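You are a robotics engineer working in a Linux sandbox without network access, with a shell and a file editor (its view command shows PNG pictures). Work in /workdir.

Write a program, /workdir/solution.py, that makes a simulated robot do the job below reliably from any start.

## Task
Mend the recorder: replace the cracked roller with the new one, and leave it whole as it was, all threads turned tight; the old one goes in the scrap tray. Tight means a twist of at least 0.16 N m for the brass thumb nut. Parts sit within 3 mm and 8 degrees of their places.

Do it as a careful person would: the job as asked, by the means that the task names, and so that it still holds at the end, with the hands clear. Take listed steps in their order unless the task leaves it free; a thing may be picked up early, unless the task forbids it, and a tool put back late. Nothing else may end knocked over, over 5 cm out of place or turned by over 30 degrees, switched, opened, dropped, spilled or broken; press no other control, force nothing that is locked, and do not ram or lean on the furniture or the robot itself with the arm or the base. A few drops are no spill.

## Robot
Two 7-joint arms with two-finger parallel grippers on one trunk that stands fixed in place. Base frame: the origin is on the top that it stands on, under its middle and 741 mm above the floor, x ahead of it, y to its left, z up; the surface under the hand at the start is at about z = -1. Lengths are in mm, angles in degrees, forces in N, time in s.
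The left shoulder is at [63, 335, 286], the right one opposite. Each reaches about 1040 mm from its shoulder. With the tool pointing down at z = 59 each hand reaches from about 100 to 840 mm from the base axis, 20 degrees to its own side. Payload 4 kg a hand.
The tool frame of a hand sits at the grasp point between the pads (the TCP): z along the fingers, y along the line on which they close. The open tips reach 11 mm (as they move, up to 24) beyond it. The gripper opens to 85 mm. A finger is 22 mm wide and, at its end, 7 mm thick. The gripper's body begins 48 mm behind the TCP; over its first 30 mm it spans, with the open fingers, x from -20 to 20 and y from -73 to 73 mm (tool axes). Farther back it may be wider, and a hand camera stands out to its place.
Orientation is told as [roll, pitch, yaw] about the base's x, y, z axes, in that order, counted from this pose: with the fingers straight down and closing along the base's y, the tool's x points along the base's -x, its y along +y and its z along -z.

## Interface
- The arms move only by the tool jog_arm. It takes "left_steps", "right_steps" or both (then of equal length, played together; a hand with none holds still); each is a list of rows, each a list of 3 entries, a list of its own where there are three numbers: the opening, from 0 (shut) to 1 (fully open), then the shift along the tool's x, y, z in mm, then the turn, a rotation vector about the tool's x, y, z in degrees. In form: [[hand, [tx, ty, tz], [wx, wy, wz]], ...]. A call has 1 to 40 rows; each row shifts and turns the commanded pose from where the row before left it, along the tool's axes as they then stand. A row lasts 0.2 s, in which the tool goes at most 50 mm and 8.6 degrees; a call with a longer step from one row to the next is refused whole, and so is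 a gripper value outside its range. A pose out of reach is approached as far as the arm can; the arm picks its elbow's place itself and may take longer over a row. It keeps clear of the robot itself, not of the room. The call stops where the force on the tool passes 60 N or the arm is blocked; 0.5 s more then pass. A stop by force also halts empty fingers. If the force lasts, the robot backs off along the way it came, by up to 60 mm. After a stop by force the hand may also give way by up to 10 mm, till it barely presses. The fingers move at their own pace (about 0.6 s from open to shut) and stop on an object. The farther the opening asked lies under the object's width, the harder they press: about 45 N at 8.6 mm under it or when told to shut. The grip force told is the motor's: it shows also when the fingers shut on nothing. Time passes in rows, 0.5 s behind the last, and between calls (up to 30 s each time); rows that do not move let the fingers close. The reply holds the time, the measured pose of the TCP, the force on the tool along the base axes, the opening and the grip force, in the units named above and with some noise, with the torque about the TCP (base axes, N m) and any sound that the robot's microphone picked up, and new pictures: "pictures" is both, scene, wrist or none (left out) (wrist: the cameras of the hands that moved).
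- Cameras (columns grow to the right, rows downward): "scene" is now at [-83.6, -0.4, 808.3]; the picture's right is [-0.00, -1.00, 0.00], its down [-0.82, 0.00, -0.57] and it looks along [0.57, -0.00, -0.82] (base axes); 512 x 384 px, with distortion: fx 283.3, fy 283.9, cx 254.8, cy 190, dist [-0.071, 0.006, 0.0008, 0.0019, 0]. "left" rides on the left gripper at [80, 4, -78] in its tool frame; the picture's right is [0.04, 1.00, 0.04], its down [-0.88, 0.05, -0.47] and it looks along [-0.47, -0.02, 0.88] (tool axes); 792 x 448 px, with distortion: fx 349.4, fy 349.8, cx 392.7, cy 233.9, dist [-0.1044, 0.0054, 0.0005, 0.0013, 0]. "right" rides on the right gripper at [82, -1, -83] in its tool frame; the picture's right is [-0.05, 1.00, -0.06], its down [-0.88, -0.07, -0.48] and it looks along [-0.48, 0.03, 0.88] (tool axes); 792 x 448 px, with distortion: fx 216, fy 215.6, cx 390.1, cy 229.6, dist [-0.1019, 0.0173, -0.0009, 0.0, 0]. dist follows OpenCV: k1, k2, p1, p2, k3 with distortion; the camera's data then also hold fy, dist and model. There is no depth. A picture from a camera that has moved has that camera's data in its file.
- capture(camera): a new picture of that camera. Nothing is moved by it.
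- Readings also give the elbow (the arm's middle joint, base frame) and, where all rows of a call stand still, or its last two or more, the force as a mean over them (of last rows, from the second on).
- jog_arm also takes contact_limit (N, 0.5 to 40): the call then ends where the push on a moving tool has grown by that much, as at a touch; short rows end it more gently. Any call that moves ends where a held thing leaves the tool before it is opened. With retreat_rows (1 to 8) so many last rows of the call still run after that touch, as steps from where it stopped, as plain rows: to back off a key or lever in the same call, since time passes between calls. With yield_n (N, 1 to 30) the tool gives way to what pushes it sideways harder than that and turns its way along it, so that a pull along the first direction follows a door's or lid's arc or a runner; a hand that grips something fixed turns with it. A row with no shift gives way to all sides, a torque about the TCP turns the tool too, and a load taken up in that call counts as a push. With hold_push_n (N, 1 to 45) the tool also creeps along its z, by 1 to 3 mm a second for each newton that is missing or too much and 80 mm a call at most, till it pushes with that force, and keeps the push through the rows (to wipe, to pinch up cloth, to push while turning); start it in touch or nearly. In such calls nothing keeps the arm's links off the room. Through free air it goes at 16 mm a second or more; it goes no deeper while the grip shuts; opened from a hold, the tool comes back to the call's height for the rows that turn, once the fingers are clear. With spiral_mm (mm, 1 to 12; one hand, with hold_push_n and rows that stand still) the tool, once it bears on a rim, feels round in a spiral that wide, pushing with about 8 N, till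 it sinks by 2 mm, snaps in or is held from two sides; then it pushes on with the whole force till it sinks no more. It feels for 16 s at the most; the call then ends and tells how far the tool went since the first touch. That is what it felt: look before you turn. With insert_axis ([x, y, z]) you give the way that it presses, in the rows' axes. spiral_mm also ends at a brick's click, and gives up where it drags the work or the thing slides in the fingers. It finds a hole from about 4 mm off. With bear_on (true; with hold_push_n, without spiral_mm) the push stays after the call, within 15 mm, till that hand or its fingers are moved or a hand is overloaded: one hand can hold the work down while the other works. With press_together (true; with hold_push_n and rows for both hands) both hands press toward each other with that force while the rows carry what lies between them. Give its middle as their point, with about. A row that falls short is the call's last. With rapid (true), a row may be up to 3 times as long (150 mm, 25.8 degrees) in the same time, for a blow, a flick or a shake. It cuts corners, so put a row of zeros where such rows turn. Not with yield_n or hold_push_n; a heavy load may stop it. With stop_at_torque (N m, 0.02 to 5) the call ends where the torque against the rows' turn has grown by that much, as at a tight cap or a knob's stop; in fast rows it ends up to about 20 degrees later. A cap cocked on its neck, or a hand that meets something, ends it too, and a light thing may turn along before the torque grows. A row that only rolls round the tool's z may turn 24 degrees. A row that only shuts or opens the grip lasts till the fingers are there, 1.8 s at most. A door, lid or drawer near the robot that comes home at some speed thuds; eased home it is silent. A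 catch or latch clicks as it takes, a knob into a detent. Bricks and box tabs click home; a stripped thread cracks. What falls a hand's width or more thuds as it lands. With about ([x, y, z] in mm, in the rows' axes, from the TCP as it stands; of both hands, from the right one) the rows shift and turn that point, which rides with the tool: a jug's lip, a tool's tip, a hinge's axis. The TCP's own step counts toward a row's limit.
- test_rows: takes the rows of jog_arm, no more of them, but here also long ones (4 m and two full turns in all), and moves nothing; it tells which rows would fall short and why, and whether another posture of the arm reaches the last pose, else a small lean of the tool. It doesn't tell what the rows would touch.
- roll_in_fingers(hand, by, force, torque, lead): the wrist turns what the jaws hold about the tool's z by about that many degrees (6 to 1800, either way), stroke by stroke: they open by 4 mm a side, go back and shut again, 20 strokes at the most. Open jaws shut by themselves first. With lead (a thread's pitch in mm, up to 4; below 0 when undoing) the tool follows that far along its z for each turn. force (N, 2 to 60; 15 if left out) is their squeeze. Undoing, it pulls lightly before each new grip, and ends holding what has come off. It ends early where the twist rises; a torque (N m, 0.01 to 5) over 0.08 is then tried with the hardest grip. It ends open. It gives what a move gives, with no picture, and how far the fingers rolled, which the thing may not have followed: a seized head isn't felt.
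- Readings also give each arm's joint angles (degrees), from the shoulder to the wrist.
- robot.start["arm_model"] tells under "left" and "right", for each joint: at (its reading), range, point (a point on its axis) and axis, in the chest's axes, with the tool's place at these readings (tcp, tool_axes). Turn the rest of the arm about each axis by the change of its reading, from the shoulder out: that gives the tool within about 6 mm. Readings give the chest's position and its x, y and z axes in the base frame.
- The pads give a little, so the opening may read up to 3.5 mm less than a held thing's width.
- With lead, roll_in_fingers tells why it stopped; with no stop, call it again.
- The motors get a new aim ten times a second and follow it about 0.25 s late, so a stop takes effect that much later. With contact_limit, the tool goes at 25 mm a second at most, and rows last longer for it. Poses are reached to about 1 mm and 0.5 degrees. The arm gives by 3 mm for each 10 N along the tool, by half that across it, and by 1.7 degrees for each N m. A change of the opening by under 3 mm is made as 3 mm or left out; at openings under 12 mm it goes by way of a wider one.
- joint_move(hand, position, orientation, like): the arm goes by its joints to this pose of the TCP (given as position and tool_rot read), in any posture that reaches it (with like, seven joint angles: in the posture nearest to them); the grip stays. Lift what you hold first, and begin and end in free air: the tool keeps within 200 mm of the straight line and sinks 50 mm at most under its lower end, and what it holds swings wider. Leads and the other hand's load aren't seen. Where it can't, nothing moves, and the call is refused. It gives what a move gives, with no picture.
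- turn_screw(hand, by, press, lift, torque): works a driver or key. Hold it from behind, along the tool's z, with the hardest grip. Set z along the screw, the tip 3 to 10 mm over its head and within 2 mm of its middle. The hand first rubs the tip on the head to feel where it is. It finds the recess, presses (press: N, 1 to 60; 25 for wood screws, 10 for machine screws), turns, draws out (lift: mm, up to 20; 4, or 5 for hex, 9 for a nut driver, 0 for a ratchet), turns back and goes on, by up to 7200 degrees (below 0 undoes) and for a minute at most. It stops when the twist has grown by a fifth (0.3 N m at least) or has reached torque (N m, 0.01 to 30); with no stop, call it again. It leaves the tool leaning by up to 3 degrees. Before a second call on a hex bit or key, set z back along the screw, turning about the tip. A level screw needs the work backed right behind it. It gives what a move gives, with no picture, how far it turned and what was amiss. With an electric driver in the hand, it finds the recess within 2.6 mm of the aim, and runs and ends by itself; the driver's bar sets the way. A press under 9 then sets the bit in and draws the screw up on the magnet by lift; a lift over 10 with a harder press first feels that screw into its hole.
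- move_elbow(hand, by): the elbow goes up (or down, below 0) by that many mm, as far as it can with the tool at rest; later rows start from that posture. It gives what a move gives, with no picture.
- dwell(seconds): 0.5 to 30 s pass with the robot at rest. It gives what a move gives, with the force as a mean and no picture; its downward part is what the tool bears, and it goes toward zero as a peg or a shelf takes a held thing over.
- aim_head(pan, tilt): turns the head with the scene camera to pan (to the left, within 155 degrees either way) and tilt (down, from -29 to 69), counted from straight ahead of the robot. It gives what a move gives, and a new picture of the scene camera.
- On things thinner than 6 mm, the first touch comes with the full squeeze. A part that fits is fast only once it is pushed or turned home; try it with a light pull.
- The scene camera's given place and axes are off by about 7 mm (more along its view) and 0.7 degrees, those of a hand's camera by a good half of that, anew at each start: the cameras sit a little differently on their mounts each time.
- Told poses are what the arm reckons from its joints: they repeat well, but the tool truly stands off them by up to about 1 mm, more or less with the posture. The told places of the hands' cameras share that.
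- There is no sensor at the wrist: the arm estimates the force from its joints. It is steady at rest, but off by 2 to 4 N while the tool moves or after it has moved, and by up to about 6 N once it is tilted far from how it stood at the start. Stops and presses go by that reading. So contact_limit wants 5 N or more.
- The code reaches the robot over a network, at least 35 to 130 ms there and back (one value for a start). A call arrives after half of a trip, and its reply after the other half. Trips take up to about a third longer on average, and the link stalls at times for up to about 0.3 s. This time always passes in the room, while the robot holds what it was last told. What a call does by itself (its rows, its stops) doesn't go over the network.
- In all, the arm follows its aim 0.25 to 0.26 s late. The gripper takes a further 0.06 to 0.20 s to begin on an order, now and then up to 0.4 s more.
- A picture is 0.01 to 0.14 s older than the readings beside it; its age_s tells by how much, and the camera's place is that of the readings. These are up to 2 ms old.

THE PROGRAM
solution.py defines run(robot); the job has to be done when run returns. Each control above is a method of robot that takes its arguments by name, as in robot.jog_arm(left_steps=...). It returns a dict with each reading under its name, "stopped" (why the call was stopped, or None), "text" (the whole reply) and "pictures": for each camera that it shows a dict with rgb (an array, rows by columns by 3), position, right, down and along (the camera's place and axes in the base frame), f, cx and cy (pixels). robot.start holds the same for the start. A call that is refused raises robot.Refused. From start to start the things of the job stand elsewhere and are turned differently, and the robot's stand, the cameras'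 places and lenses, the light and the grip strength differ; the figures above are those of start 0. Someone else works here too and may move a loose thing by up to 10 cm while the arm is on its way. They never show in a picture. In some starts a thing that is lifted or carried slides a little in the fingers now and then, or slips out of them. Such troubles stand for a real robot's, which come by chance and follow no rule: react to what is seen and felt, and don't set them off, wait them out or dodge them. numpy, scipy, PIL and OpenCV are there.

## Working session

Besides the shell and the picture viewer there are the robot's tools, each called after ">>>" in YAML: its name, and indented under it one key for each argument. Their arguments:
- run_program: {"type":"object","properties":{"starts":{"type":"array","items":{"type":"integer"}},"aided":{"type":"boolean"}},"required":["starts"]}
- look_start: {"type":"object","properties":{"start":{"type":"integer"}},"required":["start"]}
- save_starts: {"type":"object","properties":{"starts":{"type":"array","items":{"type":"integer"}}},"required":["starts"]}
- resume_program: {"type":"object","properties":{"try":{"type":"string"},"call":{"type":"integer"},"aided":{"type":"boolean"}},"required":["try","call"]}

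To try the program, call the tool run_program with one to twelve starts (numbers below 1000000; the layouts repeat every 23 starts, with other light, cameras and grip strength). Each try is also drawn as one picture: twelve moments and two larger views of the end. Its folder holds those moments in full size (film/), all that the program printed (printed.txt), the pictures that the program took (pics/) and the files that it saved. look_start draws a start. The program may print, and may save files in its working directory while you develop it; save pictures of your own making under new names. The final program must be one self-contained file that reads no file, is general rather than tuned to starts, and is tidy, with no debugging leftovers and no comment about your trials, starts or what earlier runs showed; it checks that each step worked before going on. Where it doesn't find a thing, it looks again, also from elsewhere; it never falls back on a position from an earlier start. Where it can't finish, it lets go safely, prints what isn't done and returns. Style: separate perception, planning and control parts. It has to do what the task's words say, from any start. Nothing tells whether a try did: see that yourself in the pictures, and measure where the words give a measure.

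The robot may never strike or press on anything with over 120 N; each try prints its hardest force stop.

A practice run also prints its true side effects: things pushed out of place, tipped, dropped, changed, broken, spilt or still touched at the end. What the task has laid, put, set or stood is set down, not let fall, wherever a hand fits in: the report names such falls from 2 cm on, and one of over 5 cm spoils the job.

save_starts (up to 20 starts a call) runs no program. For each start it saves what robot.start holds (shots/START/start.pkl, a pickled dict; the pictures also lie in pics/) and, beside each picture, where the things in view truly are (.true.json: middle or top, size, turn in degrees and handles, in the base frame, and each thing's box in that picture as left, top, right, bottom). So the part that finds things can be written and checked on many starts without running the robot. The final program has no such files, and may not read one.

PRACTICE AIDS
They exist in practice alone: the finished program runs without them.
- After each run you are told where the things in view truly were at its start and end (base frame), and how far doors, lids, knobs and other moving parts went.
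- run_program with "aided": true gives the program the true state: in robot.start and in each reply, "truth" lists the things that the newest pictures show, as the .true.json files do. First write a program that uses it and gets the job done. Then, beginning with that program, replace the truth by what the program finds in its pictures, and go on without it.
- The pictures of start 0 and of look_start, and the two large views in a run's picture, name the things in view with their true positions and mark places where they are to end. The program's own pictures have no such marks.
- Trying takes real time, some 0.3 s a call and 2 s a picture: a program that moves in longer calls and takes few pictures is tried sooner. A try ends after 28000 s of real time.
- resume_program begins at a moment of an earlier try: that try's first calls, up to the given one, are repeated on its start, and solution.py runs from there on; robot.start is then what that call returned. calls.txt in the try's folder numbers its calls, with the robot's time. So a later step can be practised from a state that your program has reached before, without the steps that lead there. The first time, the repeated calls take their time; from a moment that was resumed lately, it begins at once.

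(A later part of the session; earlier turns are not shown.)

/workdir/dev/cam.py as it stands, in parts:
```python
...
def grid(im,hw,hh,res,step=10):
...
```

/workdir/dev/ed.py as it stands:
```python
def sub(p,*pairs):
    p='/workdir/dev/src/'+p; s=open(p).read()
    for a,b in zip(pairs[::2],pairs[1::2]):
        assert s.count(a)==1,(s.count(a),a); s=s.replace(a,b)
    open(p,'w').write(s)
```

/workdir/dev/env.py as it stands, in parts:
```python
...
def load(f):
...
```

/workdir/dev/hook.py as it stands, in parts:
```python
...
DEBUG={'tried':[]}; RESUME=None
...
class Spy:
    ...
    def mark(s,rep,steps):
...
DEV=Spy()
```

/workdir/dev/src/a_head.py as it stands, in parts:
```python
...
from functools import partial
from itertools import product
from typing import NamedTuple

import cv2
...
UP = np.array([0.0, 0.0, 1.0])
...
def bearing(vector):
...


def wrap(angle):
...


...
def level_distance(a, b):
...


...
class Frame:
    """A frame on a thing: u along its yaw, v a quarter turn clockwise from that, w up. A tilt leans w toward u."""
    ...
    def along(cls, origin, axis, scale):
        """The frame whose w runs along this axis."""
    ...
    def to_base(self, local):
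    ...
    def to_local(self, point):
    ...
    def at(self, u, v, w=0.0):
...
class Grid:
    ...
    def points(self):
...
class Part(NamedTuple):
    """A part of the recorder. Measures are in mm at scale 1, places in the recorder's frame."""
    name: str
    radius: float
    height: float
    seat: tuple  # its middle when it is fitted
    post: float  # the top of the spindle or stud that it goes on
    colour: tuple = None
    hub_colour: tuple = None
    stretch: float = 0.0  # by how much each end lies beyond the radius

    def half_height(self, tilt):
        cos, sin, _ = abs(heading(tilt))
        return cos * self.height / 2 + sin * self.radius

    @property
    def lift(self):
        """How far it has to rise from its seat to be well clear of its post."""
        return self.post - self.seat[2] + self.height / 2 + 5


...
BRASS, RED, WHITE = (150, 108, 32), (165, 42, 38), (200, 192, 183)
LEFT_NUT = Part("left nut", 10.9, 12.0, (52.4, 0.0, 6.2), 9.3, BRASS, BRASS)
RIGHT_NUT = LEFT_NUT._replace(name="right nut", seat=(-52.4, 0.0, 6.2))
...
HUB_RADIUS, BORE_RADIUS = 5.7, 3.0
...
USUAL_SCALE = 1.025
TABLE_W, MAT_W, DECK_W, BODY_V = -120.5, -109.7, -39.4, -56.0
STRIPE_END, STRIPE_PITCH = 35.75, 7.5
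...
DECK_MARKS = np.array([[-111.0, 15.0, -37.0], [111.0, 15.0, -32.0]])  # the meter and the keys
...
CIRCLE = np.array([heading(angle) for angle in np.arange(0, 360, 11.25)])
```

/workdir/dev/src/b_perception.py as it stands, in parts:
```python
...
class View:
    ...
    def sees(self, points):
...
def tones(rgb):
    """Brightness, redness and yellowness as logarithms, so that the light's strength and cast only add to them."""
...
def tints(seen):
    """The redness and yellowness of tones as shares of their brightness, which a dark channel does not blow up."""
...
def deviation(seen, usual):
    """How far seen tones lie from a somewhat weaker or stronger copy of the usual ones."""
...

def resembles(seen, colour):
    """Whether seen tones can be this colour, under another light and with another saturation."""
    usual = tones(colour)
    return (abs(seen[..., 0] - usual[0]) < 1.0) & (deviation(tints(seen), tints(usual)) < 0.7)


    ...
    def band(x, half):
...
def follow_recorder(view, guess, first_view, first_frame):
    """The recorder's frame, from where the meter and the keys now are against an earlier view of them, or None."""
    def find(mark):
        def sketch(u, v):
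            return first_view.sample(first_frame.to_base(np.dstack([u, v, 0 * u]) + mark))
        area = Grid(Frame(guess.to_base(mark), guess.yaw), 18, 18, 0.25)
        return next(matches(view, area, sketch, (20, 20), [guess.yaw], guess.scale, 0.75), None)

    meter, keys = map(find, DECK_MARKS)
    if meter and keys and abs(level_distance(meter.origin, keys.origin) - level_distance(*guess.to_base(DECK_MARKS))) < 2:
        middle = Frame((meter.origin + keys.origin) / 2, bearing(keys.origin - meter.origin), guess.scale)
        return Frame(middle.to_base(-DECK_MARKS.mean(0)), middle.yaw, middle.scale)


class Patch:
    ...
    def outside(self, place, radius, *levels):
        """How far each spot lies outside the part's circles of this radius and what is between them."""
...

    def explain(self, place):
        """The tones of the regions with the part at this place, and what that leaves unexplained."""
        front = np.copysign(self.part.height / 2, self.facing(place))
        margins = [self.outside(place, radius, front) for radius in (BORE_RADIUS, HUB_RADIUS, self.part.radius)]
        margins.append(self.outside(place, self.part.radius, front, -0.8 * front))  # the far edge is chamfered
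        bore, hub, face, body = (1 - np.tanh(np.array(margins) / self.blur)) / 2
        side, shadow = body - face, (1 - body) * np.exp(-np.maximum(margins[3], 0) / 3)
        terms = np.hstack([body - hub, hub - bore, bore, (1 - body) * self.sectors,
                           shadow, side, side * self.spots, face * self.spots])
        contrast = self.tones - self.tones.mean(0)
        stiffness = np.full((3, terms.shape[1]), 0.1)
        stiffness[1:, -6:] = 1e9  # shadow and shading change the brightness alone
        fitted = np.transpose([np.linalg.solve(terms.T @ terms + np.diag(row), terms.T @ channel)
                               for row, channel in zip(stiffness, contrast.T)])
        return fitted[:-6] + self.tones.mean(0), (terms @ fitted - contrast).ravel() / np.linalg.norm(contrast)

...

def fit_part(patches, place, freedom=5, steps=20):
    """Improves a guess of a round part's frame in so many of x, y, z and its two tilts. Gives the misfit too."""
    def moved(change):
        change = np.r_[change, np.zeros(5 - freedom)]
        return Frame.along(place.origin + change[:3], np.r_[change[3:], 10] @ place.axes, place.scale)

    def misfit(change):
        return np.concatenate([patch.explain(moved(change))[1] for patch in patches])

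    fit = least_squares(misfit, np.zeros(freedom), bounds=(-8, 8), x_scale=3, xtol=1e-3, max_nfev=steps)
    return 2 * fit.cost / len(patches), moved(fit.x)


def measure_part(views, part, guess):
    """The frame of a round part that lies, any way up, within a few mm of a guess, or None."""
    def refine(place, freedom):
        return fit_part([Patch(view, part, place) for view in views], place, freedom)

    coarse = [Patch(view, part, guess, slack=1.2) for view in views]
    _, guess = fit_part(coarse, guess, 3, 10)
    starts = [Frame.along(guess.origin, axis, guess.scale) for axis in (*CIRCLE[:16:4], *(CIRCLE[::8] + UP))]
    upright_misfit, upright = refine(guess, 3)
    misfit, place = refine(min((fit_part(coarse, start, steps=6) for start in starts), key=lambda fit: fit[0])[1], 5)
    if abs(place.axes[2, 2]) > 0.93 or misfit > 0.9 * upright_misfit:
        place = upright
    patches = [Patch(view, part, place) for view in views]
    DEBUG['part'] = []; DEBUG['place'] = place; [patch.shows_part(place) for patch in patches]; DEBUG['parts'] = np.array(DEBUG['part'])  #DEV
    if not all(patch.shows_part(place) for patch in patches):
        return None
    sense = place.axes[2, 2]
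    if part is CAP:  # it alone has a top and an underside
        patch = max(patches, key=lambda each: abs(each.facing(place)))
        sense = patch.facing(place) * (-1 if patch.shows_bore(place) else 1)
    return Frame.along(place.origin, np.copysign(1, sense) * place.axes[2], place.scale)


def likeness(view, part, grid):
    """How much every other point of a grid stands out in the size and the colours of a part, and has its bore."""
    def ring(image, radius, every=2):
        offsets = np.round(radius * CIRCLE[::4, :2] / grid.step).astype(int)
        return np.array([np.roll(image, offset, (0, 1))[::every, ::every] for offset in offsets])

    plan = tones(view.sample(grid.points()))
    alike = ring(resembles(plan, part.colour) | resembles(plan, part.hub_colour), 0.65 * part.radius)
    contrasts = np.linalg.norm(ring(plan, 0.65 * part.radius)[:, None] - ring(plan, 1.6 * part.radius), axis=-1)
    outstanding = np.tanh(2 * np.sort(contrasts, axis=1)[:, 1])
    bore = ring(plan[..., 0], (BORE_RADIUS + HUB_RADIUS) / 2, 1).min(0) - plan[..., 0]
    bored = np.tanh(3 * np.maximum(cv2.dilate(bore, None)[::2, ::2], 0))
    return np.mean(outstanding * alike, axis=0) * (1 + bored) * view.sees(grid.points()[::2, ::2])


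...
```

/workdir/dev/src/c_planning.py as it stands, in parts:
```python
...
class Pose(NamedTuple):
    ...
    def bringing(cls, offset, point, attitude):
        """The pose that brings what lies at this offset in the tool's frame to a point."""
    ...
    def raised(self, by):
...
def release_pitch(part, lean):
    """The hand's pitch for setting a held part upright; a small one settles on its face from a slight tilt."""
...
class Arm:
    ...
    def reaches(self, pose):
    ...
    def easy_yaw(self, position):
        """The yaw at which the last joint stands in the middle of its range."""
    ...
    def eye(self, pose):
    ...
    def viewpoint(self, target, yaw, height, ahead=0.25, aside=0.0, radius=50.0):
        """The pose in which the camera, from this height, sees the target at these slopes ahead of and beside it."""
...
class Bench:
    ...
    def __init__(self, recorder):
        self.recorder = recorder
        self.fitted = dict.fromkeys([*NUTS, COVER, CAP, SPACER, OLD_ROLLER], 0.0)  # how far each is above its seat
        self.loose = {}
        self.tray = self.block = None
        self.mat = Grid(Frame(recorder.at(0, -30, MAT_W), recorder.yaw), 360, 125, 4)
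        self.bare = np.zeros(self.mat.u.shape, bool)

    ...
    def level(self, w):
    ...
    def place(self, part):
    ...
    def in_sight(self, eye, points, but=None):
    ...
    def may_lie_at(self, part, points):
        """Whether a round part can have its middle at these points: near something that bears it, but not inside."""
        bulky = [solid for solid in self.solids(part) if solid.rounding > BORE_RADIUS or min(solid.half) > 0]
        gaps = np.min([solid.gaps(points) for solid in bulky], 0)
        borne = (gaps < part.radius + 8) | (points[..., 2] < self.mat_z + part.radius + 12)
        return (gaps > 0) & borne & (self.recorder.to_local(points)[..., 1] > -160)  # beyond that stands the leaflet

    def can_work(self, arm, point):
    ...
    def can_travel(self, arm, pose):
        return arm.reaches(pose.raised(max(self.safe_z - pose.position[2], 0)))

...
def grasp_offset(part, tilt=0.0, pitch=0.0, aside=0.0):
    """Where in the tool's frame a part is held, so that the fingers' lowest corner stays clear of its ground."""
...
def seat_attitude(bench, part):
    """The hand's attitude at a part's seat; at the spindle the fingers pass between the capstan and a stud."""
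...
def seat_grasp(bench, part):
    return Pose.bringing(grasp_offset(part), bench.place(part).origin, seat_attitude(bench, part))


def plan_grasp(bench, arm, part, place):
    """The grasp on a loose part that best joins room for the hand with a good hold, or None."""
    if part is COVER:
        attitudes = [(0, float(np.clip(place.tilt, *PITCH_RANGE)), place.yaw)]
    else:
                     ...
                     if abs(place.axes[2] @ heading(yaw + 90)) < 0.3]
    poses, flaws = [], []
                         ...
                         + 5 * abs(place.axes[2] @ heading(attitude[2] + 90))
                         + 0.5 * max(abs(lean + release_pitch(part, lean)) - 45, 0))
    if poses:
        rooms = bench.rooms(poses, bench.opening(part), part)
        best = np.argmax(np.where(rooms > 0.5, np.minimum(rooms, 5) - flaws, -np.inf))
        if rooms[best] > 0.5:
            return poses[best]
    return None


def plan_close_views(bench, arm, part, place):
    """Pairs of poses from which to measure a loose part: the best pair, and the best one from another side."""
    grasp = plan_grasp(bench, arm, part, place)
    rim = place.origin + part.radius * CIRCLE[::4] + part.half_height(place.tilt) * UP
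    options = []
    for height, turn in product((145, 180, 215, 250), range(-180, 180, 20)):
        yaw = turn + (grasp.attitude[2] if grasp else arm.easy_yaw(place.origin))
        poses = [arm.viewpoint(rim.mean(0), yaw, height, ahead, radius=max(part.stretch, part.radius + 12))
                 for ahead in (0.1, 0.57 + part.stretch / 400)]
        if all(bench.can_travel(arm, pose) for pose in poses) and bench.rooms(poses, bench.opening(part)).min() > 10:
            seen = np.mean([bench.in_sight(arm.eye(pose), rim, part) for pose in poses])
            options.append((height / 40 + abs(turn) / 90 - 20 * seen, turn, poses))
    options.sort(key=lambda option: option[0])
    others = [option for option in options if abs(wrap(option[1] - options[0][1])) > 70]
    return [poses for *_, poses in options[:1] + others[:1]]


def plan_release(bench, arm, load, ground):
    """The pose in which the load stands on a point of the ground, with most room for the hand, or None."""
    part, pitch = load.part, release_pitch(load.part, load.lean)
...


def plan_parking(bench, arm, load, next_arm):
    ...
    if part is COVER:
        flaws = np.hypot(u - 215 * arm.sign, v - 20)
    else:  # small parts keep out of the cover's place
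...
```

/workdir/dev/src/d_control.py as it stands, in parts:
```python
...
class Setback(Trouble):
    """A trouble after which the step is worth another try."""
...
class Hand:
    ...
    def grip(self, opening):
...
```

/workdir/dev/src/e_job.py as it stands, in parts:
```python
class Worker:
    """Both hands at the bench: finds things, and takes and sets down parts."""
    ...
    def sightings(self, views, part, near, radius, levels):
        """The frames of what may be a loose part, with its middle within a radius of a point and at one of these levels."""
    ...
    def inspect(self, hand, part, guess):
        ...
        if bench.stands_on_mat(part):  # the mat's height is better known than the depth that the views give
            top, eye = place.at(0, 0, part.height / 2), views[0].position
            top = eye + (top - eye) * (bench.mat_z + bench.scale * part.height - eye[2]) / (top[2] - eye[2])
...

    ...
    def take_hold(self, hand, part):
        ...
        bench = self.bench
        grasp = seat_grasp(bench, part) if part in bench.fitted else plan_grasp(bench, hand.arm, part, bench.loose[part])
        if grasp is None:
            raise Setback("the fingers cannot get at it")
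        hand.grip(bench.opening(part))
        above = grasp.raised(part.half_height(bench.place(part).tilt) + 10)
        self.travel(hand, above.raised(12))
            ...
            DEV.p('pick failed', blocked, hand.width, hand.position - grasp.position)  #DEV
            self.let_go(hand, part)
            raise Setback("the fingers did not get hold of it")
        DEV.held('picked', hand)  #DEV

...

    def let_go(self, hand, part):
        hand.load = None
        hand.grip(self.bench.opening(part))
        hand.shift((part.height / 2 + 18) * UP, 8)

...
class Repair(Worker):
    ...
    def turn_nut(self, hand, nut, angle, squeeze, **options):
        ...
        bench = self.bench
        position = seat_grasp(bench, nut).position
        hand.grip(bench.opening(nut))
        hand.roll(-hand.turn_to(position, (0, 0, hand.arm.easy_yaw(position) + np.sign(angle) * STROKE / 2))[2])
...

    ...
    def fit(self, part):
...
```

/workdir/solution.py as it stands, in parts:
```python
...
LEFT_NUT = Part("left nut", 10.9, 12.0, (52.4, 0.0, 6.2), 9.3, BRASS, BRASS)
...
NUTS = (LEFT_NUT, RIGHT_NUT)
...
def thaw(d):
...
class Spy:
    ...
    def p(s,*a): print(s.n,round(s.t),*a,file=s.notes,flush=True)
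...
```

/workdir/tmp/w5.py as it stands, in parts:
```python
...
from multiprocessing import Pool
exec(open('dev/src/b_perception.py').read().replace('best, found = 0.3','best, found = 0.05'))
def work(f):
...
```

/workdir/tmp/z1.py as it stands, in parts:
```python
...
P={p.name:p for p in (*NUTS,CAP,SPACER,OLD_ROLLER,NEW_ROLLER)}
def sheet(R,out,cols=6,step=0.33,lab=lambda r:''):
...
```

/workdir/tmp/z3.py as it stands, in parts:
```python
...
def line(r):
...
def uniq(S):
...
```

```bash
cd /workdir && cp -r dev/src dev/src_v2 && python - <<'E'
exec(open('dev/ed.py').read())
sub('a_head.py','''    hub_colour: tuple = None
''','''    hub_colour: tuple = None
    glare: tuple = None  # its colour where it mirrors the lamp
''','''9.3, BRASS, BRASS)''','''9.3, BRASS, BRASS, (255, 250, 170))''')
s=open('dev/src/b_perception.py').read()
a=s.index('    def explain(self, place):'); b=s.index('def fit_part(')
s=s[:a]+'''    def margins(self, place):
        """How far each spot lies outside the part's bore, its hub, its nearer face and its whole outline."""
        front = np.copysign(self.part.height / 2, self.facing(place))
        circles = [self.outside(place, radius, front) for radius in (BORE_RADIUS, HUB_RADIUS, self.part.radius)]
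        return np.array([*circles, self.outside(place, self.part.radius, front, -0.8 * front)])

    def explain(self, place):
        """The tones of body, hub and bore with the part at this place, and what that leaves unexplained."""
        margins = self.margins(place)
        bore, hub, face, body = (1 - np.tanh(margins / self.blur)) / 2
        side, shadow = body - face, (1 - body) * np.exp(-np.maximum(margins[3], 0) / 3)
        terms = np.hstack([body - hub, hub - bore, bore, (1 - body) * self.sectors,
                           shadow, side, side * self.spots, face * self.spots])
        contrast = self.tones - self.tones.mean(0)
        stiffness = np.full((3, terms.shape[1]), 0.1)
        stiffness[1:, -6:] = 1e9  # shadow and shading change the brightness alone
        fitted = np.transpose([np.linalg.solve(terms.T @ terms + np.diag(row), terms.T @ channel)
                               for row, channel in zip(stiffness, contrast.T)])
        return fitted[:3] + self.tones.mean(0), (terms @ fitted - contrast).ravel() / np.linalg.norm(contrast)

    def edge(self, place):
        """How clearly the part's colour ends nearly all round its outline, against the patch's own contrast."""
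        depth = self.margins(place)[3] / (0.6 + self.blur)
        bands = [self.sectors * np.exp(-((depth - side) / 0.6) ** 2) + 1e-9 for side in (-1, 1)]
        inner, outer = [(band / band.sum(0)).T @ self.tones for band in bands]
        if not (self.whole and resembles(np.median(inner, 0), self.part.colour, self.part.glare)):
            return 0.0
        return np.percentile(np.linalg.norm(inner - outer, axis=1), 20) / (np.linalg.norm(self.tones.std(0)) + 0.05)

    def shows_bore(self, place):
        _, hub, bore = self.explain(place)[0]
        return bore[0] < hub[0] - 0.25

    def shows_part(self, place):
        (body, hub, _), rest = self.explain(place)
        usual, facing = tones(self.part.hub_colour) - tones(self.part.colour), abs(self.facing(place))
        hub_fits = (hub - body)[0] > 0.6 * usual[0] - 0.4 and deviation(hub - body, usual) < 1.3 + np.linalg.norm(usual)
        least_edge = 0.3 if facing > 0.5 and self.shows_bore(place) else 1.2
        DEBUG.setdefault('part', []).append(np.r_[self.edge(place), rest @ rest, hub_fits, _[0] - hub[0], self.facing(place)])  #DEV
        return (hub_fits or facing < 0.6) and rest @ rest < 0.35 and self.edge(place) > least_edge


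'''+s[b:]
open('dev/src/b_perception.py','w').write(s)
sub('b_perception.py','''def resembles(seen, colour):
    """Whether seen tones can be this colour, under another light and with another saturation."""
    usual = tones(colour)
    return (abs(seen[..., 0] - usual[0]) < 1.0) & (deviation(tints(seen), tints(usual)) < 0.7)
''','''def resembles(seen, *colours):
    """Whether seen tones can be one of these colours, under another light and with another saturation."""
    return np.any([(abs(seen[..., 0] - usual[0]) < 1.0) & (deviation(tints(seen), tints(usual)) < 0.7)
                   for usual in map(tones, {*colours} - {None})], axis=0)
''',
'misfit > 0.9 * upright_misfit:','misfit > 0.9 * upright_misfit - 0.015:',
'''    if not all(patch.shows_part(place) for patch in patches):''','''    if min(patch.edge(place) for patch in patches) < 0.15 or not any(patch.shows_part(place) for patch in patches):''',
'ring(resembles(plan, part.colour) | resembles(plan, part.hub_colour), 0.65','ring(resembles(plan, part.colour, part.hub_colour, part.glare), 0.65',
'''    meter, keys = map(find, DECK_MARKS)
    if meter and keys and abs(level_distance(meter.origin, keys.origin) - level_distance(*guess.to_base(DECK_MARKS))) < 2:
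        middle = Frame((meter.origin + keys.origin) / 2, bearing(keys.origin - meter.origin), guess.scale)
        return Frame(middle.to_base(-DECK_MARKS.mean(0)), middle.yaw, middle.scale)
    return None
''','''    (meter, keys), expected = map(find, DECK_MARKS), guess.to_base(DECK_MARKS)
    if meter and keys and abs(level_distance(meter.origin, keys.origin) - level_distance(*expected)) < 2:
        middle = Frame((meter.origin + keys.origin) / 2, bearing(keys.origin - meter.origin), guess.scale)
        return Frame(middle.to_base(-DECK_MARKS.mean(0)), middle.yaw, middle.scale)
    unmoved = [mark and level_distance(mark.origin, point) < 1.5 for mark, point in zip((meter, keys), expected)]
    return guess if any(unmoved) else None  # a fallen part may hide one of the two
''')
sub('c_planning.py','''        return arm.reaches(pose.raised(max(self.safe_z - pose.position[2], 0)))''','''        return arm.reaches(pose) and arm.reaches(pose.raised(max(self.safe_z - pose.position[2], 0)))''',
'''        self.tray = self.block = None
''','''        self.tray = self.block = None
        self.missed_grasps = []
''',
'''def plan_grasp(bench, arm, part, place):
    """The grasp on a loose part that best joins room for the hand with a good hold, or None."""
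''','''def plan_grasp(bench, arm, part, place):
    """The pose and the opening for taking a loose part that best join room for the hand with a good hold, or None."""
    missed = np.array([pose.attitude[2] for pose in bench.missed_grasps if level_distance(pose.position, place.origin) < 15])
''',
'''                         + 0.5 * max(abs(lean + release_pitch(part, lean)) - 45, 0))
    if poses:
        rooms = bench.rooms(poses, bench.opening(part), part)
        best = np.argmax(np.where(rooms > 0.5, np.minimum(rooms, 5) - flaws, -np.inf))
        if rooms[best] > 0.5:
            return poses[best]
    return None
''','''                         + 0.5 * max(abs(lean + release_pitch(part, lean)) - 45, 0)
                         + 8 * np.sum(abs(wrap(2 * (attitude[2] - missed))) < 30))
    for opening in (bench.opening(part), 2 * part.radius * bench.scale + 4) if poses else ():
        rooms = bench.rooms(poses, opening, part)
        if rooms.max() > 0.5:
            return poses[np.argmax(np.where(rooms > 0.5, np.minimum(rooms, 5) - flaws, -np.inf))], opening
    return None
''','np.hypot(u - 215 * arm.sign, v - 20)','np.hypot(u - 235 * arm.sign, v - 35)')
s=open('dev/src/c_planning.py').read()
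a=s.index('def plan_close_views'); b=s.index('def plan_release')
s=s[:a]+'''def plan_close_views(bench, arm, part, place):
    """Pairs of poses from which to measure a loose part: first from above, then from its sides, out of the glare."""
    grasp = plan_grasp(bench, arm, part, place)
    first_yaw = grasp[0].attitude[2] if grasp else arm.easy_yaw(place.origin)
    rim = place.origin + part.radius * CIRCLE[::4] + part.half_height(place.tilt) * UP
    from_above, from_sides = [(0.1, 0), (0.57 + part.stretch / 400, 0)], [(0.2, -0.6), (0.2, 0.6)]
    for slopes, yaw in ((from_above, first_yaw), (from_sides, first_yaw + 90), (from_sides, first_yaw)):
        options = []
        for height, turn in product((145, 180, 215, 250), range(-180, 180, 20)):
            poses = [arm.viewpoint(rim.mean(0), yaw + turn, height, *slope, max(part.stretch, part.radius + 12))
                     for slope in slopes]
            if all(bench.can_travel(arm, pose) for pose in poses) and bench.rooms(poses, bench.opening(part)).min() > 10:
                seen = np.mean([bench.in_sight(arm.eye(pose), rim, part) for pose in poses])
                options.append((height / 40 + abs(turn) / 180 + abs(wrap(2 * turn)) / 180 - 20 * seen, poses))
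        if options:
            yield min(options, key=lambda option: option[0])[1]


'''+s[b:]
open('dev/src/c_planning.py','w').write(s)
sub('c_planning.py','''    return Pose.bringing(grasp_offset(part), bench.place(part).origin, seat_attitude(bench, part))''','''    return Pose.bringing(grasp_offset(part), bench.place(part).origin, seat_attitude(bench, part)), bench.opening(part)''')
sub('e_job.py','''        grasp = seat_grasp(bench, part) if part in bench.fitted else plan_grasp(bench, hand.arm, part, bench.loose[part])
        if grasp is None:
            raise Setback("the fingers cannot get at it")
        hand.grip(bench.opening(part))
''','''        plan = seat_grasp(bench, part) if part in bench.fitted else plan_grasp(bench, hand.arm, part, bench.loose[part])
        if plan is None:
            raise Setback("the fingers cannot get at it")
        grasp, opening = plan
        hand.grip(opening)
''','''            self.let_go(hand, part)
            raise Setback("the fingers did not get hold of it")''','''            bench.missed_grasps.append(grasp)
            self.let_go(hand, part, opening)
            raise Setback("the fingers did not get hold of it")''',
'''    def let_go(self, hand, part):
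        hand.load = None
        hand.grip(self.bench.opening(part))''','''    def let_go(self, hand, part, opening=None):
        hand.load = None
        hand.grip(opening or self.bench.opening(part))''',
'''        position = seat_grasp(bench, nut).position
        hand.grip(bench.opening(nut))''','''        (position, _), opening = seat_grasp(bench, nut)
        hand.grip(opening)''',
'top, eye = place.at(0, 0, part.height / 2), views[0].position','top, eye = place.origin + bench.scale * part.height / 2 * UP, min((view.position for view in views), key=partial(level_distance, place.origin))')
E
```

```text
Traceback (most recent call last):
  File "<stdin>", line 52, in <module>
  File "<string>", line 4, in sub
AssertionError: (0, '    meter, keys = map(find, DECK_MARKS)\n    if meter and keys and abs(level_distance(meter.origin, keys.origin) - level_distance(*guess.to_base(DECK_MARKS))) < 2:\n        middle = Frame((meter.origin + keys.origin) / 2, bearing(keys.origin - meter.origin), guess.scale)\n        return Frame(middle.to_base(-DECK_MARKS.mean(0)), middle.yaw, middle.scale)\n    return None\n')
```

```bash
cd /workdir && python - <<'E'
exec(open('dev/ed.py').read())
sub('b_perception.py','''def resembles(seen, colour):
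    """Whether seen tones can be this colour, under another light and with another saturation."""
    usual = tones(colour)
    return (abs(seen[..., 0] - usual[0]) < 1.0) & (deviation(tints(seen), tints(usual)) < 0.7)
''','''def resembles(seen, *colours):
    """Whether seen tones can be one of these colours, under another light and with another saturation."""
    return np.any([(abs(seen[..., 0] - usual[0]) < 1.0) & (deviation(tints(seen), tints(usual)) < 0.7)
                   for usual in map(tones, {*colours} - {None})], axis=0)
''',
'misfit > 0.9 * upright_misfit:','misfit > 0.9 * upright_misfit - 0.015:',
'''    if not all(patch.shows_part(place) for patch in patches):''','''    if min(patch.edge(place) for patch in patches) < 0.15 or not any(patch.shows_part(place) for patch in patches):''',
'ring(resembles(plan, part.colour) | resembles(plan, part.hub_colour), 0.65','ring(resembles(plan, part.colour, part.hub_colour, part.glare), 0.65',
'''    meter, keys = map(find, DECK_MARKS)
    if meter and keys and abs(level_distance(meter.origin, keys.origin) - level_distance(*guess.to_base(DECK_MARKS))) < 2:
        middle = Frame((meter.origin + keys.origin) / 2, bearing(keys.origin - meter.origin), guess.scale)
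        return Frame(middle.to_base(-DECK_MARKS.mean(0)), middle.yaw, middle.scale)
''','''    (meter, keys), expected = map(find, DECK_MARKS), guess.to_base(DECK_MARKS)
    if meter and keys and abs(level_distance(meter.origin, keys.origin) - level_distance(*expected)) < 2:
        middle = Frame((meter.origin + keys.origin) / 2, bearing(keys.origin - meter.origin), guess.scale)
        return Frame(middle.to_base(-DECK_MARKS.mean(0)), middle.yaw, middle.scale)
    unmoved = [mark and level_distance(mark.origin, point) < 1.5 for mark, point in zip((meter, keys), expected)]
    return guess if any(unmoved) else None  # a fallen part may hide one of the two
''')
sub('c_planning.py','''        return arm.reaches(pose.raised(max(self.safe_z - pose.position[2], 0)))''','''        return arm.reaches(pose) and arm.reaches(pose.raised(max(self.safe_z - pose.position[2], 0)))''',
'''        self.tray = self.block = None
''','''        self.tray = self.block = None
        self.missed_grasps = []
''',
'''def plan_grasp(bench, arm, part, place):
    """The grasp on a loose part that best joins room for the hand with a good hold, or None."""
''','''def plan_grasp(bench, arm, part, place):
    """The pose and the opening for taking a loose part that best join room for the hand with a good hold, or None."""
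    missed = np.array([yaw for position, (*_, yaw) in bench.missed_grasps if level_distance(position, place.origin) < 15])
''',
'''                         + 0.5 * max(abs(lean + release_pitch(part, lean)) - 45, 0))
    if poses:
        rooms = bench.rooms(poses, bench.opening(part), part)
        best = np.argmax(np.where(rooms > 0.5, np.minimum(rooms, 5) - flaws, -np.inf))
        if rooms[best] > 0.5:
            return poses[best]
    return None
''','''                         + 0.5 * max(abs(lean + release_pitch(part, lean)) - 45, 0)
                         + 8 * np.sum(abs(wrap(2 * (attitude[2] - missed))) < 30))
    for opening in (bench.opening(part), 2 * part.radius * bench.scale + 4) if poses else ():
        rooms = bench.rooms(poses, opening, part)
        if rooms.max() > 0.5:
            return poses[np.argmax(np.where(rooms > 0.5, np.minimum(rooms, 5) - flaws, -np.inf))], opening
    return None
''','np.hypot(u - 215 * arm.sign, v - 20)','np.hypot(u - 235 * arm.sign, v - 35)')
s=open('dev/src/c_planning.py').read()
a=s.index('def plan_close_views'); b=s.index('def plan_release')
s=s[:a]+'''def plan_close_views(bench, arm, part, place):
    """Pairs of poses from which to measure a loose part: first from above, then from its sides, out of the glare."""
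    grasp = plan_grasp(bench, arm, part, place)
    first_yaw = grasp[0].attitude[2] if grasp else arm.easy_yaw(place.origin)
    rim = place.origin + part.radius * CIRCLE[::4] + part.half_height(place.tilt) * UP
    from_above, from_sides = [(0.1, 0), (0.57 + part.stretch / 400, 0)], [(0.2, -0.6), (0.2, 0.6)]
    for slopes, yaw in ((from_above, first_yaw), (from_sides, first_yaw + 90), (from_sides, first_yaw)):
        options = []
        for height, turn in product((145, 180, 215, 250), range(-180, 180, 20)):
            poses = [arm.viewpoint(rim.mean(0), yaw + turn, height, *slope, max(part.stretch, part.radius + 12))
                     for slope in slopes]
            if all(bench.can_travel(arm, pose) for pose in poses) and bench.rooms(poses, bench.opening(part)).min() > 10:
                seen = np.mean([bench.in_sight(arm.eye(pose), rim, part) for pose in poses])
                options.append((height / 40 + (abs(turn) + abs(wrap(2 * turn))) / 180 - 20 * seen, poses))
        if options:
            yield min(options, key=lambda option: option[0])[1]


'''+s[b:]
open('dev/src/c_planning.py','w').write(s)
sub('c_planning.py','''    return Pose.bringing(grasp_offset(part), bench.place(part).origin, seat_attitude(bench, part))''','''    """The pose and the opening for taking a part that is on its post."""
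    return Pose.bringing(grasp_offset(part), bench.place(part).origin, seat_attitude(bench, part)), bench.opening(part)''')
sub('e_job.py','''        grasp = seat_grasp(bench, part) if part in bench.fitted else plan_grasp(bench, hand.arm, part, bench.loose[part])
        if grasp is None:
            raise Setback("the fingers cannot get at it")
        hand.grip(bench.opening(part))
''','''        plan = seat_grasp(bench, part) if part in bench.fitted else plan_grasp(bench, hand.arm, part, bench.loose[part])
        if plan is None:
            raise Setback("the fingers cannot get at it")
        grasp, opening = plan
        hand.grip(opening)
''','''            self.let_go(hand, part)
            raise Setback("the fingers did not get hold of it")''','''            bench.missed_grasps.append(grasp)
            self.let_go(hand, part, opening)
            raise Setback("the fingers did not get hold of it")''',
'''    def let_go(self, hand, part):
        hand.load = None
        hand.grip(self.bench.opening(part))''','''    def let_go(self, hand, part, opening=None):
        hand.load = None
        hand.grip(opening or self.bench.opening(part))''',
'''        position = seat_grasp(bench, nut).position
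        hand.grip(bench.opening(nut))''','''        (position, _), opening = seat_grasp(bench, nut)
        hand.grip(opening)''',
'top, eye = place.at(0, 0, part.height / 2), views[0].position','top, eye = place.origin + bench.scale * part.height / 2 * UP, views[0].position')
E
python dev/build.py && python -c "import ast;ast.parse(open('solution.py').read())"; cat dev/build.py dev/notes.sh
cat > tmp/z4.py <<'E'
# re-run the close-view perception on recorded pairs
exec(open('/workdir/tmp/z3.py').read())
from multiprocessing import Pool
def work(r):
    vs=[load(f) for f in r['fs']]; w=Worker.__new__(Worker); w.bench=b=thaw(vs[0].d['state']); part=P[r['part']]
    if part is LEFT_NUT: part=min(NUTS,key=lambda n:level_distance(b.place(n).origin,r['T']) if n in b.loose or n in b.fitted else 0)
    g=r['T']+np.random.default_rng(1).uniform(-3,3,3); t=time.time()
    pl=next(w.sightings(vs,part,g,30,g[2]+np.array([-6,0,6])),None)
    return r['fs'][0][5:23],r['part'][:5],r['local'].round(),r['tilt'],pl and round(pl.tilt),pl and (pl.origin-r['T']).round(1),time.time()-t
if __name__=='__main__':
    S=[r for r in R if r['kind']=='close' and 'T' in r]
    with Pool(2) as p: O=p.map(work,S,4)
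    pickle.dump(O,open('tmp/z4.pkl','wb'))
E
export OMP_NUM_THREADS=1 OPENBLAS_NUM_THREADS=1; time timeout 570 python tmp/z4.py
```

```text
1677 lines
import glob,sys,re
s=''.join(open(f).read() for f in sorted(glob.glob('/workdir/dev/src/*.py')))
if len(sys.argv)>1 and sys.argv[1]=='final': s=''.join(l for l in s.splitlines(True) if not l.rstrip().endswith('#DEV'))
else:
    s+=open('/workdir/dev/hook.py').read()
    for a in sys.argv[1:]:
        if a.endswith('.pkl'):
            import pickle,base64,zlib
            d=pickle.load(open(a,'rb')); d['n']=int(a[-8:-4]); d['deck'][0]['rgb']=d['deck'][0]['rgb'].astype('uint8'); d['readings'].pop('truth',None)
            s+=f"import base64,zlib\nRESUME=pickle.loads(zlib.decompress(base64.b64decode({base64.b64encode(zlib.compress(pickle.dumps(d)))!r})))\nRESUME['deck'][0]['rgb']=RESUME['deck'][0]['rgb'].astype('float32')\n"
        else: s+=open(a).read()
open('/workdir/solution.py','w').write(s); compile(s,'solution.py','exec'); print(len(s.splitlines()),'lines')
#!/bin/bash
sed -e 's/array(//g; s/np.float64(//g; s/)//g; s/  */ /g; s/\[ /[/g; s/ \]/]/g' "$@"
real	5m30.435s
user	10m42.643s
sys	0m3.045s
```

```bash
cd /workdir && python - <<'E'
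import pickle,numpy as np
O=pickle.load(open('tmp/z4.pkl','rb')); print(len(O),sum(o[4] is None for o in O),np.percentile([o[6] for o in O],[50,100]))
seen=set()
for o in O:
    f=lambda t:min(t,180-t)
    if o[4] is None or abs(f(o[4])-f(o[3]))>22 or np.hypot(*o[5][:2])>3 or (o[1]=='cap' and abs(o[4]-o[3])>30):
        k=(o[0][:11],o[1],tuple((o[2]/10).round()))
        if k not in seen: seen.add(k); print(*o[:6])
E
```

```text
796 30 [0.62353826 7.08089232]
037_start16/v0625_ left  [ 93. -11. -27.] 123 None None
037_start46/v0389_ left  [ 202.  -52. -104.] 0 None None
038_start16/v1223_ new r [  5.   1. -28.] 90 None None
038_start16/v1625_ left  [130. -28. -33.] 0 None None
038_start47/v0681_ cap [ 156.  -73. -105.] 180 0 [-0.5 -0.6  1.8]
038_start47/v1153_ crack [206. -34. -95.] 33 0 [15.4  5.9 -8.3]
038_start47/v1329_ space [127. -43. -36.] 0 None None
038_start49/v0601_ cap [ 163.  -69. -104.] 180 0 [-0.1 -0.  -0.4]
038_start49/v1053_ left  [ 202.  -53. -102.] 0 None None
038_start53/v0625_ space [ 87. -12. -36.] 0 None None
038_start56/v1844_ left  [ 63. -45. -20.] 180 None None
038_start58/v0984_ space [ 45. -12. -35.] 0 None None
038_start66/v0283_ left  [ 89. -30. -28.] 140 0 [-0.6 -0.4 -2.2]
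038_start66/v1086_ space [-22. -51. -32.] 90 None None
```

```bash
cd /workdir && python - <<'E'
exec(open('/workdir/tmp/z4.py').read().split("if __name__")[0])
keys=['037_start46/v0389','038_start47/v0681','038_start49/v0601','038_start49/v1053','038_start56/v1844','038_start53/v0625','038_start58/v0984','038_start47/v1329','038_start47/v1153']
names=['left','cap','cap','left','left','spac','spac','spac','crac']
S=[]
for k,n in zip(keys,names):
    r=[r for r in R if k in r['fs'][0] and r['part'].startswith(n) and 'T' in r][0]; work(r); S.append(r)
    print(k,[(round(x[0],2),(x[2].origin-r['T']).round().tolist(),x[3].round(2).tolist()) for x in DEBUG['tried'][:1]], line(r)[19:] if not DEBUG['tried'] else '')
U=[r for r in R if r['part']=='cap' and r['ok'] and r['ttilt']>150 and r['kind']=='close']
for r in U: print([ (round((g['hub']-g['body'])[0],2),round((g['bore']-g['hub'])[0],2)) for g in r['g']],end=' ')
U0=[r for r in R if r['part']=='cap' and r['ok'] and r['ttilt']<10 and r['kind']=='close' and r['place'][3]<10]
print('\nupright',np.percentile([[(g['bore']-g['hub'])[0] for g in r['g']] for r in U0],[0,5,50,95,100],axis=0).T)
sheet(S+uniq(U),'tmp/m.png',cols=6,step=.33)
E
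```

```text
037_start46/v0389 [(np.float32(0.53), [-0.0, -0.0, -17.0], [[0.17, 0.29, 1.0, -1.6, 1.0], [0.05, 0.47, 1.0, -0.06, 0.9]])] 
038_start47/v0681 [(np.float32(1.42), [-0.0, -1.0, 2.0], [[1.55, 0.05, 1.0, -0.23, 0.99], [1.45, 0.07, 1.0, -0.98, 0.87]])] 
038_start49/v0601 [(np.float32(1.68), [-0.0, -0.0, -0.0], [[1.49, 0.05, 1.0, -0.21, 0.99], [1.48, 0.05, 1.0, -1.12, 0.87]])] 
038_start49/v1053 [(np.float32(0.87), [-3.0, -1.0, -24.0], [[0.05, 0.31, 0.0, -0.43, 0.97], [0.06, 0.53, 1.0, 0.18, 0.84]])] 
038_start56/v1844 [(np.float32(1.8), [-0.0, -0.0, -3.0], [[1.4, 0.1, 1.0, 0.06, 0.99], [1.07, 0.14, 1.0, -0.91, 0.88]])] 
038_start53/v0625 [(np.float32(0.53), [6.0, 1.0, 1.0], [[0.12, 0.14, 1.0, -0.25, 0.8], [0.11, 0.11, 1.0, -1.01, 0.58]])] 
038_start58/v0984 [(np.float32(0.48), [-35.0, 15.0, 1.0], [[0.17, 0.22, 1.0, 0.12, 0.0], [0.05, 0.2, 1.0, 0.29, 0.35]])] 
038_start47/v1329 [(np.float32(0.46), [-0.0, 11.0, -8.0], [[0.27, 0.04, 1.0, 0.03, 0.0], [0.09, 0.04, 1.0, -0.02, 0.22]])] 
038_start47/v1153 [(np.float32(1.95), [-22.0, -4.0, -10.0], [[1.32, 0.07, 1.0, -1.76, 0.97], [0.65, 0.18, 1.0, -0.96, 0.84]])] 
[(np.float64(-0.02), np.float64(-0.23)), (np.float64(0.19), np.float64(-0.98))] [(np.float64(-0.0), np.float64(-0.28)), (np.float64(0.19), np.float64(-0.88))] [(np.float64(0.02), np.float64(-0.33)), (np.float64(0.25), np.float64(-1.19))] [(np.float64(-0.01), np.float64(-0.34)), (np.float64(0.32), np.float64(-1.21))] [(np.float64(0.07), np.float64(-0.36)), (np.float64(0.08), np.float64(-1.0))] [(np.float64(0.06), np.float64(-0.33)), (np.float64(0.04), np.float64(-0.88))] [(np.float64(0.02), np.float64(-0.3)), (np.float64(0.02), np.float64(-0.98))] [(np.float64(0.02), np.float64(-0.21)), (np.float64(0.06), np.float64(-1.12))] [(np.float64(0.02), np.float64(-0.33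)), (np.float64(0.0), np.float64(-1.09))] [(np.float64(0.07), np.float64(-0.4)), (np.float64(0.11), np.float64(-1.25))] [(np.float64(0.08), np.float64(-0.4)), (np.float64(0.11), np.float64(-1.34))] 
upright [[-0.12 -0.06 -0.02 -0.01  0.01]
 [-0.1  -0.02  0.02  0.07  0.08]]
```

View /workdir/tmp/m.png

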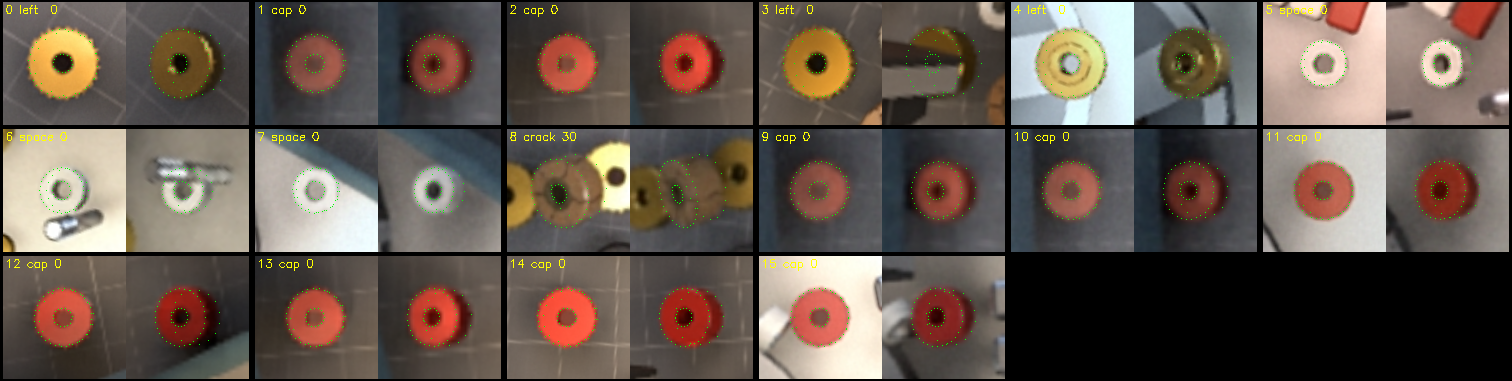

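```bash
cd /workdir && python - <<'E'
exec(open('dev/ed.py').read())
sub('b_perception.py','''        _, hub, bore = self.explain(place)[0]
        return bore[0] < hub[0] - 0.25
''','''        _, hub, bore = self.explain(place)[0]
        return bore[0] < hub[0] - 0.25 and abs(self.facing(place)) > 0.2
''','patch = max(patches, key=lambda each: abs(each.facing(place)))','patch = max(patches, key=lambda each: (each.shows_bore(place), abs(each.facing(place))))',
'''    return np.mean(outstanding * alike, axis=0) * (1 + bored) * view.sees(grid.points()[::2, ::2])''',
'''    return np.mean(alike * (outstanding + bored), axis=0) * view.sees(grid.points()[::2, ::2])''',
'''    _, guess = fit_part(coarse, guess, 3, 10)
    starts = [Frame.along(guess.origin, axis, guess.scale) for axis in (*CIRCLE[:16:4], *(CIRCLE[::8] + UP))]
    upright_misfit, upright = refine(guess, 3)
    misfit, place = refine(min((fit_part(coarse, start, steps=6) for start in starts), key=lambda fit: fit[0])[1], 5)
''','''    _, rough = fit_part(coarse, guess, 3, 10)
    starts = [Frame.along(rough.origin, axis, guess.scale) for axis in (*CIRCLE[:16:4], *(CIRCLE[::8] + UP))]
    upright_misfit, upright = min(refine(guess, 3), refine(rough, 3), key=itemgetter(0))
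    misfit, place = refine(min((fit_part(coarse, start, steps=6) for start in starts), key=itemgetter(0))[1], 5)
''')
sub('a_head.py','from itertools import product\n','from itertools import product\nfrom operator import itemgetter\n')
sub('c_planning.py','''        """Whether a round part can have its middle at these points: near something that bears it, but not inside."""
''','''        """Whether a round part can have its middle at these points: on something that bears it, and in no other's place."""
''','''        return (gaps > 0) & borne & (self.recorder.to_local(points)[..., 1] > -160)  # beyond that stands the leaflet
''','''        apart = np.all([np.linalg.norm((points - self.place(other).origin) * [1, 1, 0.4], axis=-1) > 8
                        for other in {*self.fitted, *self.loose} - {part}], axis=0)
        return (gaps > -3) & borne & apart & (self.recorder.to_local(points)[..., 1] > LEAFLET_V)
''')
sub('a_head.py','TABLE_W, MAT_W, DECK_W, BODY_V = -120.5, -109.7, -39.4, -56.0','TABLE_W, MAT_W, DECK_W = -120.5, -109.7, -39.4\nBODY_V, LEAFLET_V = -56.0, -160.0')
E
cat > tmp/z5.py <<'E'
exec(open('/workdir/tmp/z4.py').read().split("if __name__")[0])
def work2(r):
    if r['kind']=='close': return work(r)
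    vs=[load(f) for f in r['fs']]; w=Worker.__new__(Worker); w.bench=b=thaw(vs[0].d['state']); part=P[r['part']]; t=time.time()
    if part is LEFT_NUT: part=min(NUTS,key=lambda n:level_distance(b.place(n).origin,r['T']) if n in b.loose or n in b.fitted else 0)
    c=np.mean([v.position+v.axes[2]*(b.mat_z-v.position[2])/v.axes[2,2] for v in vs],0); pl=None; k=0
    for x in w.sightings(vs,part,c,160,np.arange(b.level(TABLE_W),b.level(15),6)+part.height/2):
        if np.linalg.norm(x.origin-r['T'])<15: pl=x; break
        k+=1
    return r['fs'][0][5:23],r['part'][:5],r['local'].round(),r['tilt'],pl and round(pl.tilt),pl and (pl.origin-r['T']).round(1),time.time()-t,k
if __name__=='__main__':
    S=[r for r in R if 'T' in r and eval(sys.argv[1])]
    if len(sys.argv)>2: S=uniq(S)
    with Pool(2) as p: O=p.map(work2,S,1)
    from collections import defaultdict
    D=defaultdict(list)
    for r,o in zip(S,O): D[(o[0][:11],o[1],*(o[2]/12).round().astype(int)*12,o[3]//20*20)].append(r['kind'][0].upper() if o[4] is not None else r['kind'][0])
    print(Counter(sum(D.values(),[])))
    for k,v in D.items():
        if ''.join(v).upper()!=''.join(v): print(*k,''.join(v))
E
export OMP_NUM_THREADS=1 OPENBLAS_NUM_THREADS=1; time timeout 570 python tmp/z5.py "r['part']=='spacer' and r['local'][2]>-60"
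```

```text
Counter({'s': 34, 'C': 22, 'S': 16, 'c': 14})
038_start16 space 144 -24 -36 0 ssCC
038_start47 space 132 -48 -36 0 sSssSSCcCC
038_start53 space 84 -12 -36 0 sSsSssSsSSsSSsScCCCCcCCcCc
038_start58 space 48 -12 -36 0 ssSSssSCCCCCC
038_start66 space -24 -48 -36 80 ssssssssssssssssssccccccccc
real	3m3.922s
user	5m54.678s
sys	0m1.863s
```

```bash
cd /workdir && export OMP_NUM_THREADS=1 OPENBLAS_NUM_THREADS=1; (python tmp/z5.py "r['kind']=='close'" > tmp/z5_close.log 2>&1; python tmp/z5.py "r['kind']=='search'" u > tmp/z5_search.log 2>&1) &
cd /workdir; grep "==" runs/038_start56/notes.txt | sed -n 4,9p; ls runs/038_start56/state* | head -12 | tr '\n' ' '; cat > dev/exp_nuts.py <<'E'
def EDIT(rep,steps): return [(rep.screw_on,LEFT_NUT),(rep.screw_on,RIGHT_NUT),(rep.free_hands,)]
E
sed -n '1,2p' runs/038_start56/calls.txt | cut -c1-100
```

```text
202 355 == 5 unscrew right nut
267 512 == 6 on
267 512 == 7 drops
402 702 == 8 check
402 702 == 9 take_off cover
421 733 == 10 pull_off cap
runs/038_start56/state0061.pkl runs/038_start56/state0131.pkl runs/038_start56/state0202.pkl runs/038_start56/state0267.pkl runs/038_start56/state0402.pkl runs/038_start56/state0421.pkl runs/038_start56/state0475.pkl runs/038_start56/state0493.pkl runs/038_start56/state0515.pkl runs/038_start56/state1970.pkl 1 0.1 s capture
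2 0.2 s capture
```

```bash
cd /workdir && python dev/build.py runs/038_start56/state0402.pkl dev/exp_nuts.py
```

```text
1685 lines
```

>>> resume_program:
  try: "038_start56"
  call: 402
  aided: true

```text
start 56: the program ran to its end; ended at 1422 s after 489 calls; force stops 0; side effects: none; picture: runs/039_start56/film.png
truly, at the start (base frame, mm): new roller middle [568.0, -303.0, 11.0], turned 84.0 degrees; head cover middle [572.0, -14.0, 97.0], turned 85.0 degrees; brass thumb nut middle [567.0, -68.0, 124.0], turned 85.0 degrees; brass thumb nut middle [577.0, 39.0, 124.0], turned 85.0 degrees; reel scrap top [434.0, -224.0, 9.0], turned -163.0 degrees; scrap tray middle [434.0, -224.0, 16.0], turned -163.0 degrees; recorder leaflet middle [206.0, 56.0, 120.0], turned 81.0 degrees; reel tape recorder middle [513.0, -9.0, 66.0], turned 85.0 degrees; tour t-shirt middle [281.0, -494.0, 29.0], its own corners (two of the hem, then the upper outer ends) [[258.0, -433.0, -4.0], [304.0, -485.0, -4.0], [266.0, -599.0, -4.0], [241.0, -517.0, -5.0]], the middle of its top edge [258.0, -509.0, 71.0], 17% lying open
truly, at the end (base frame, mm): new roller middle [568.0, -303.0, 11.0], turned 84.0 degrees; head cover middle [572.0, -14.0, 97.0], turned 85.0 degrees; brass thumb nut middle [578.0, 39.0, 124.0], turned -84.0 degrees; brass thumb nut middle [567.0, -68.0, 124.0], turned 173.0 degrees; reel scrap top [434.0, -224.0, 9.0], turned -163.0 degrees; red patch plug middle [423.0, 427.0, 1.0], turned -177.0 degrees; red patch plug middle [459.0, 426.0, 1.0], turned -16.0 degrees; tour t-shirt middle [281.0, -494.0, 29.0], its own corners (two of the hem, then the upper outer ends) [[258.0, -433.0, -4.0], [304.0, -485.0, -4.0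], [266.0, -599.0, -4.0], [241.0, -517.0, -5.0]], the middle of its top edge [258.0, -509.0, 71.0], 17% lying open; orange patch plug middle [362.0, 418.0, 1.0], turned -24.0 degrees; orange patch plug middle [347.0, 429.0, 1.0], turned -178.0 degrees; red patch lead middle [446.0, 537.0, -3.0]; orange patch lead middle [377.0, 531.0, -3.0]; scrap tray middle [434.0, -224.0, 16.0], turned -163.0 degrees
The new roller is in, the recorder is whole again and the cracked roller is in the scrap tray.
```

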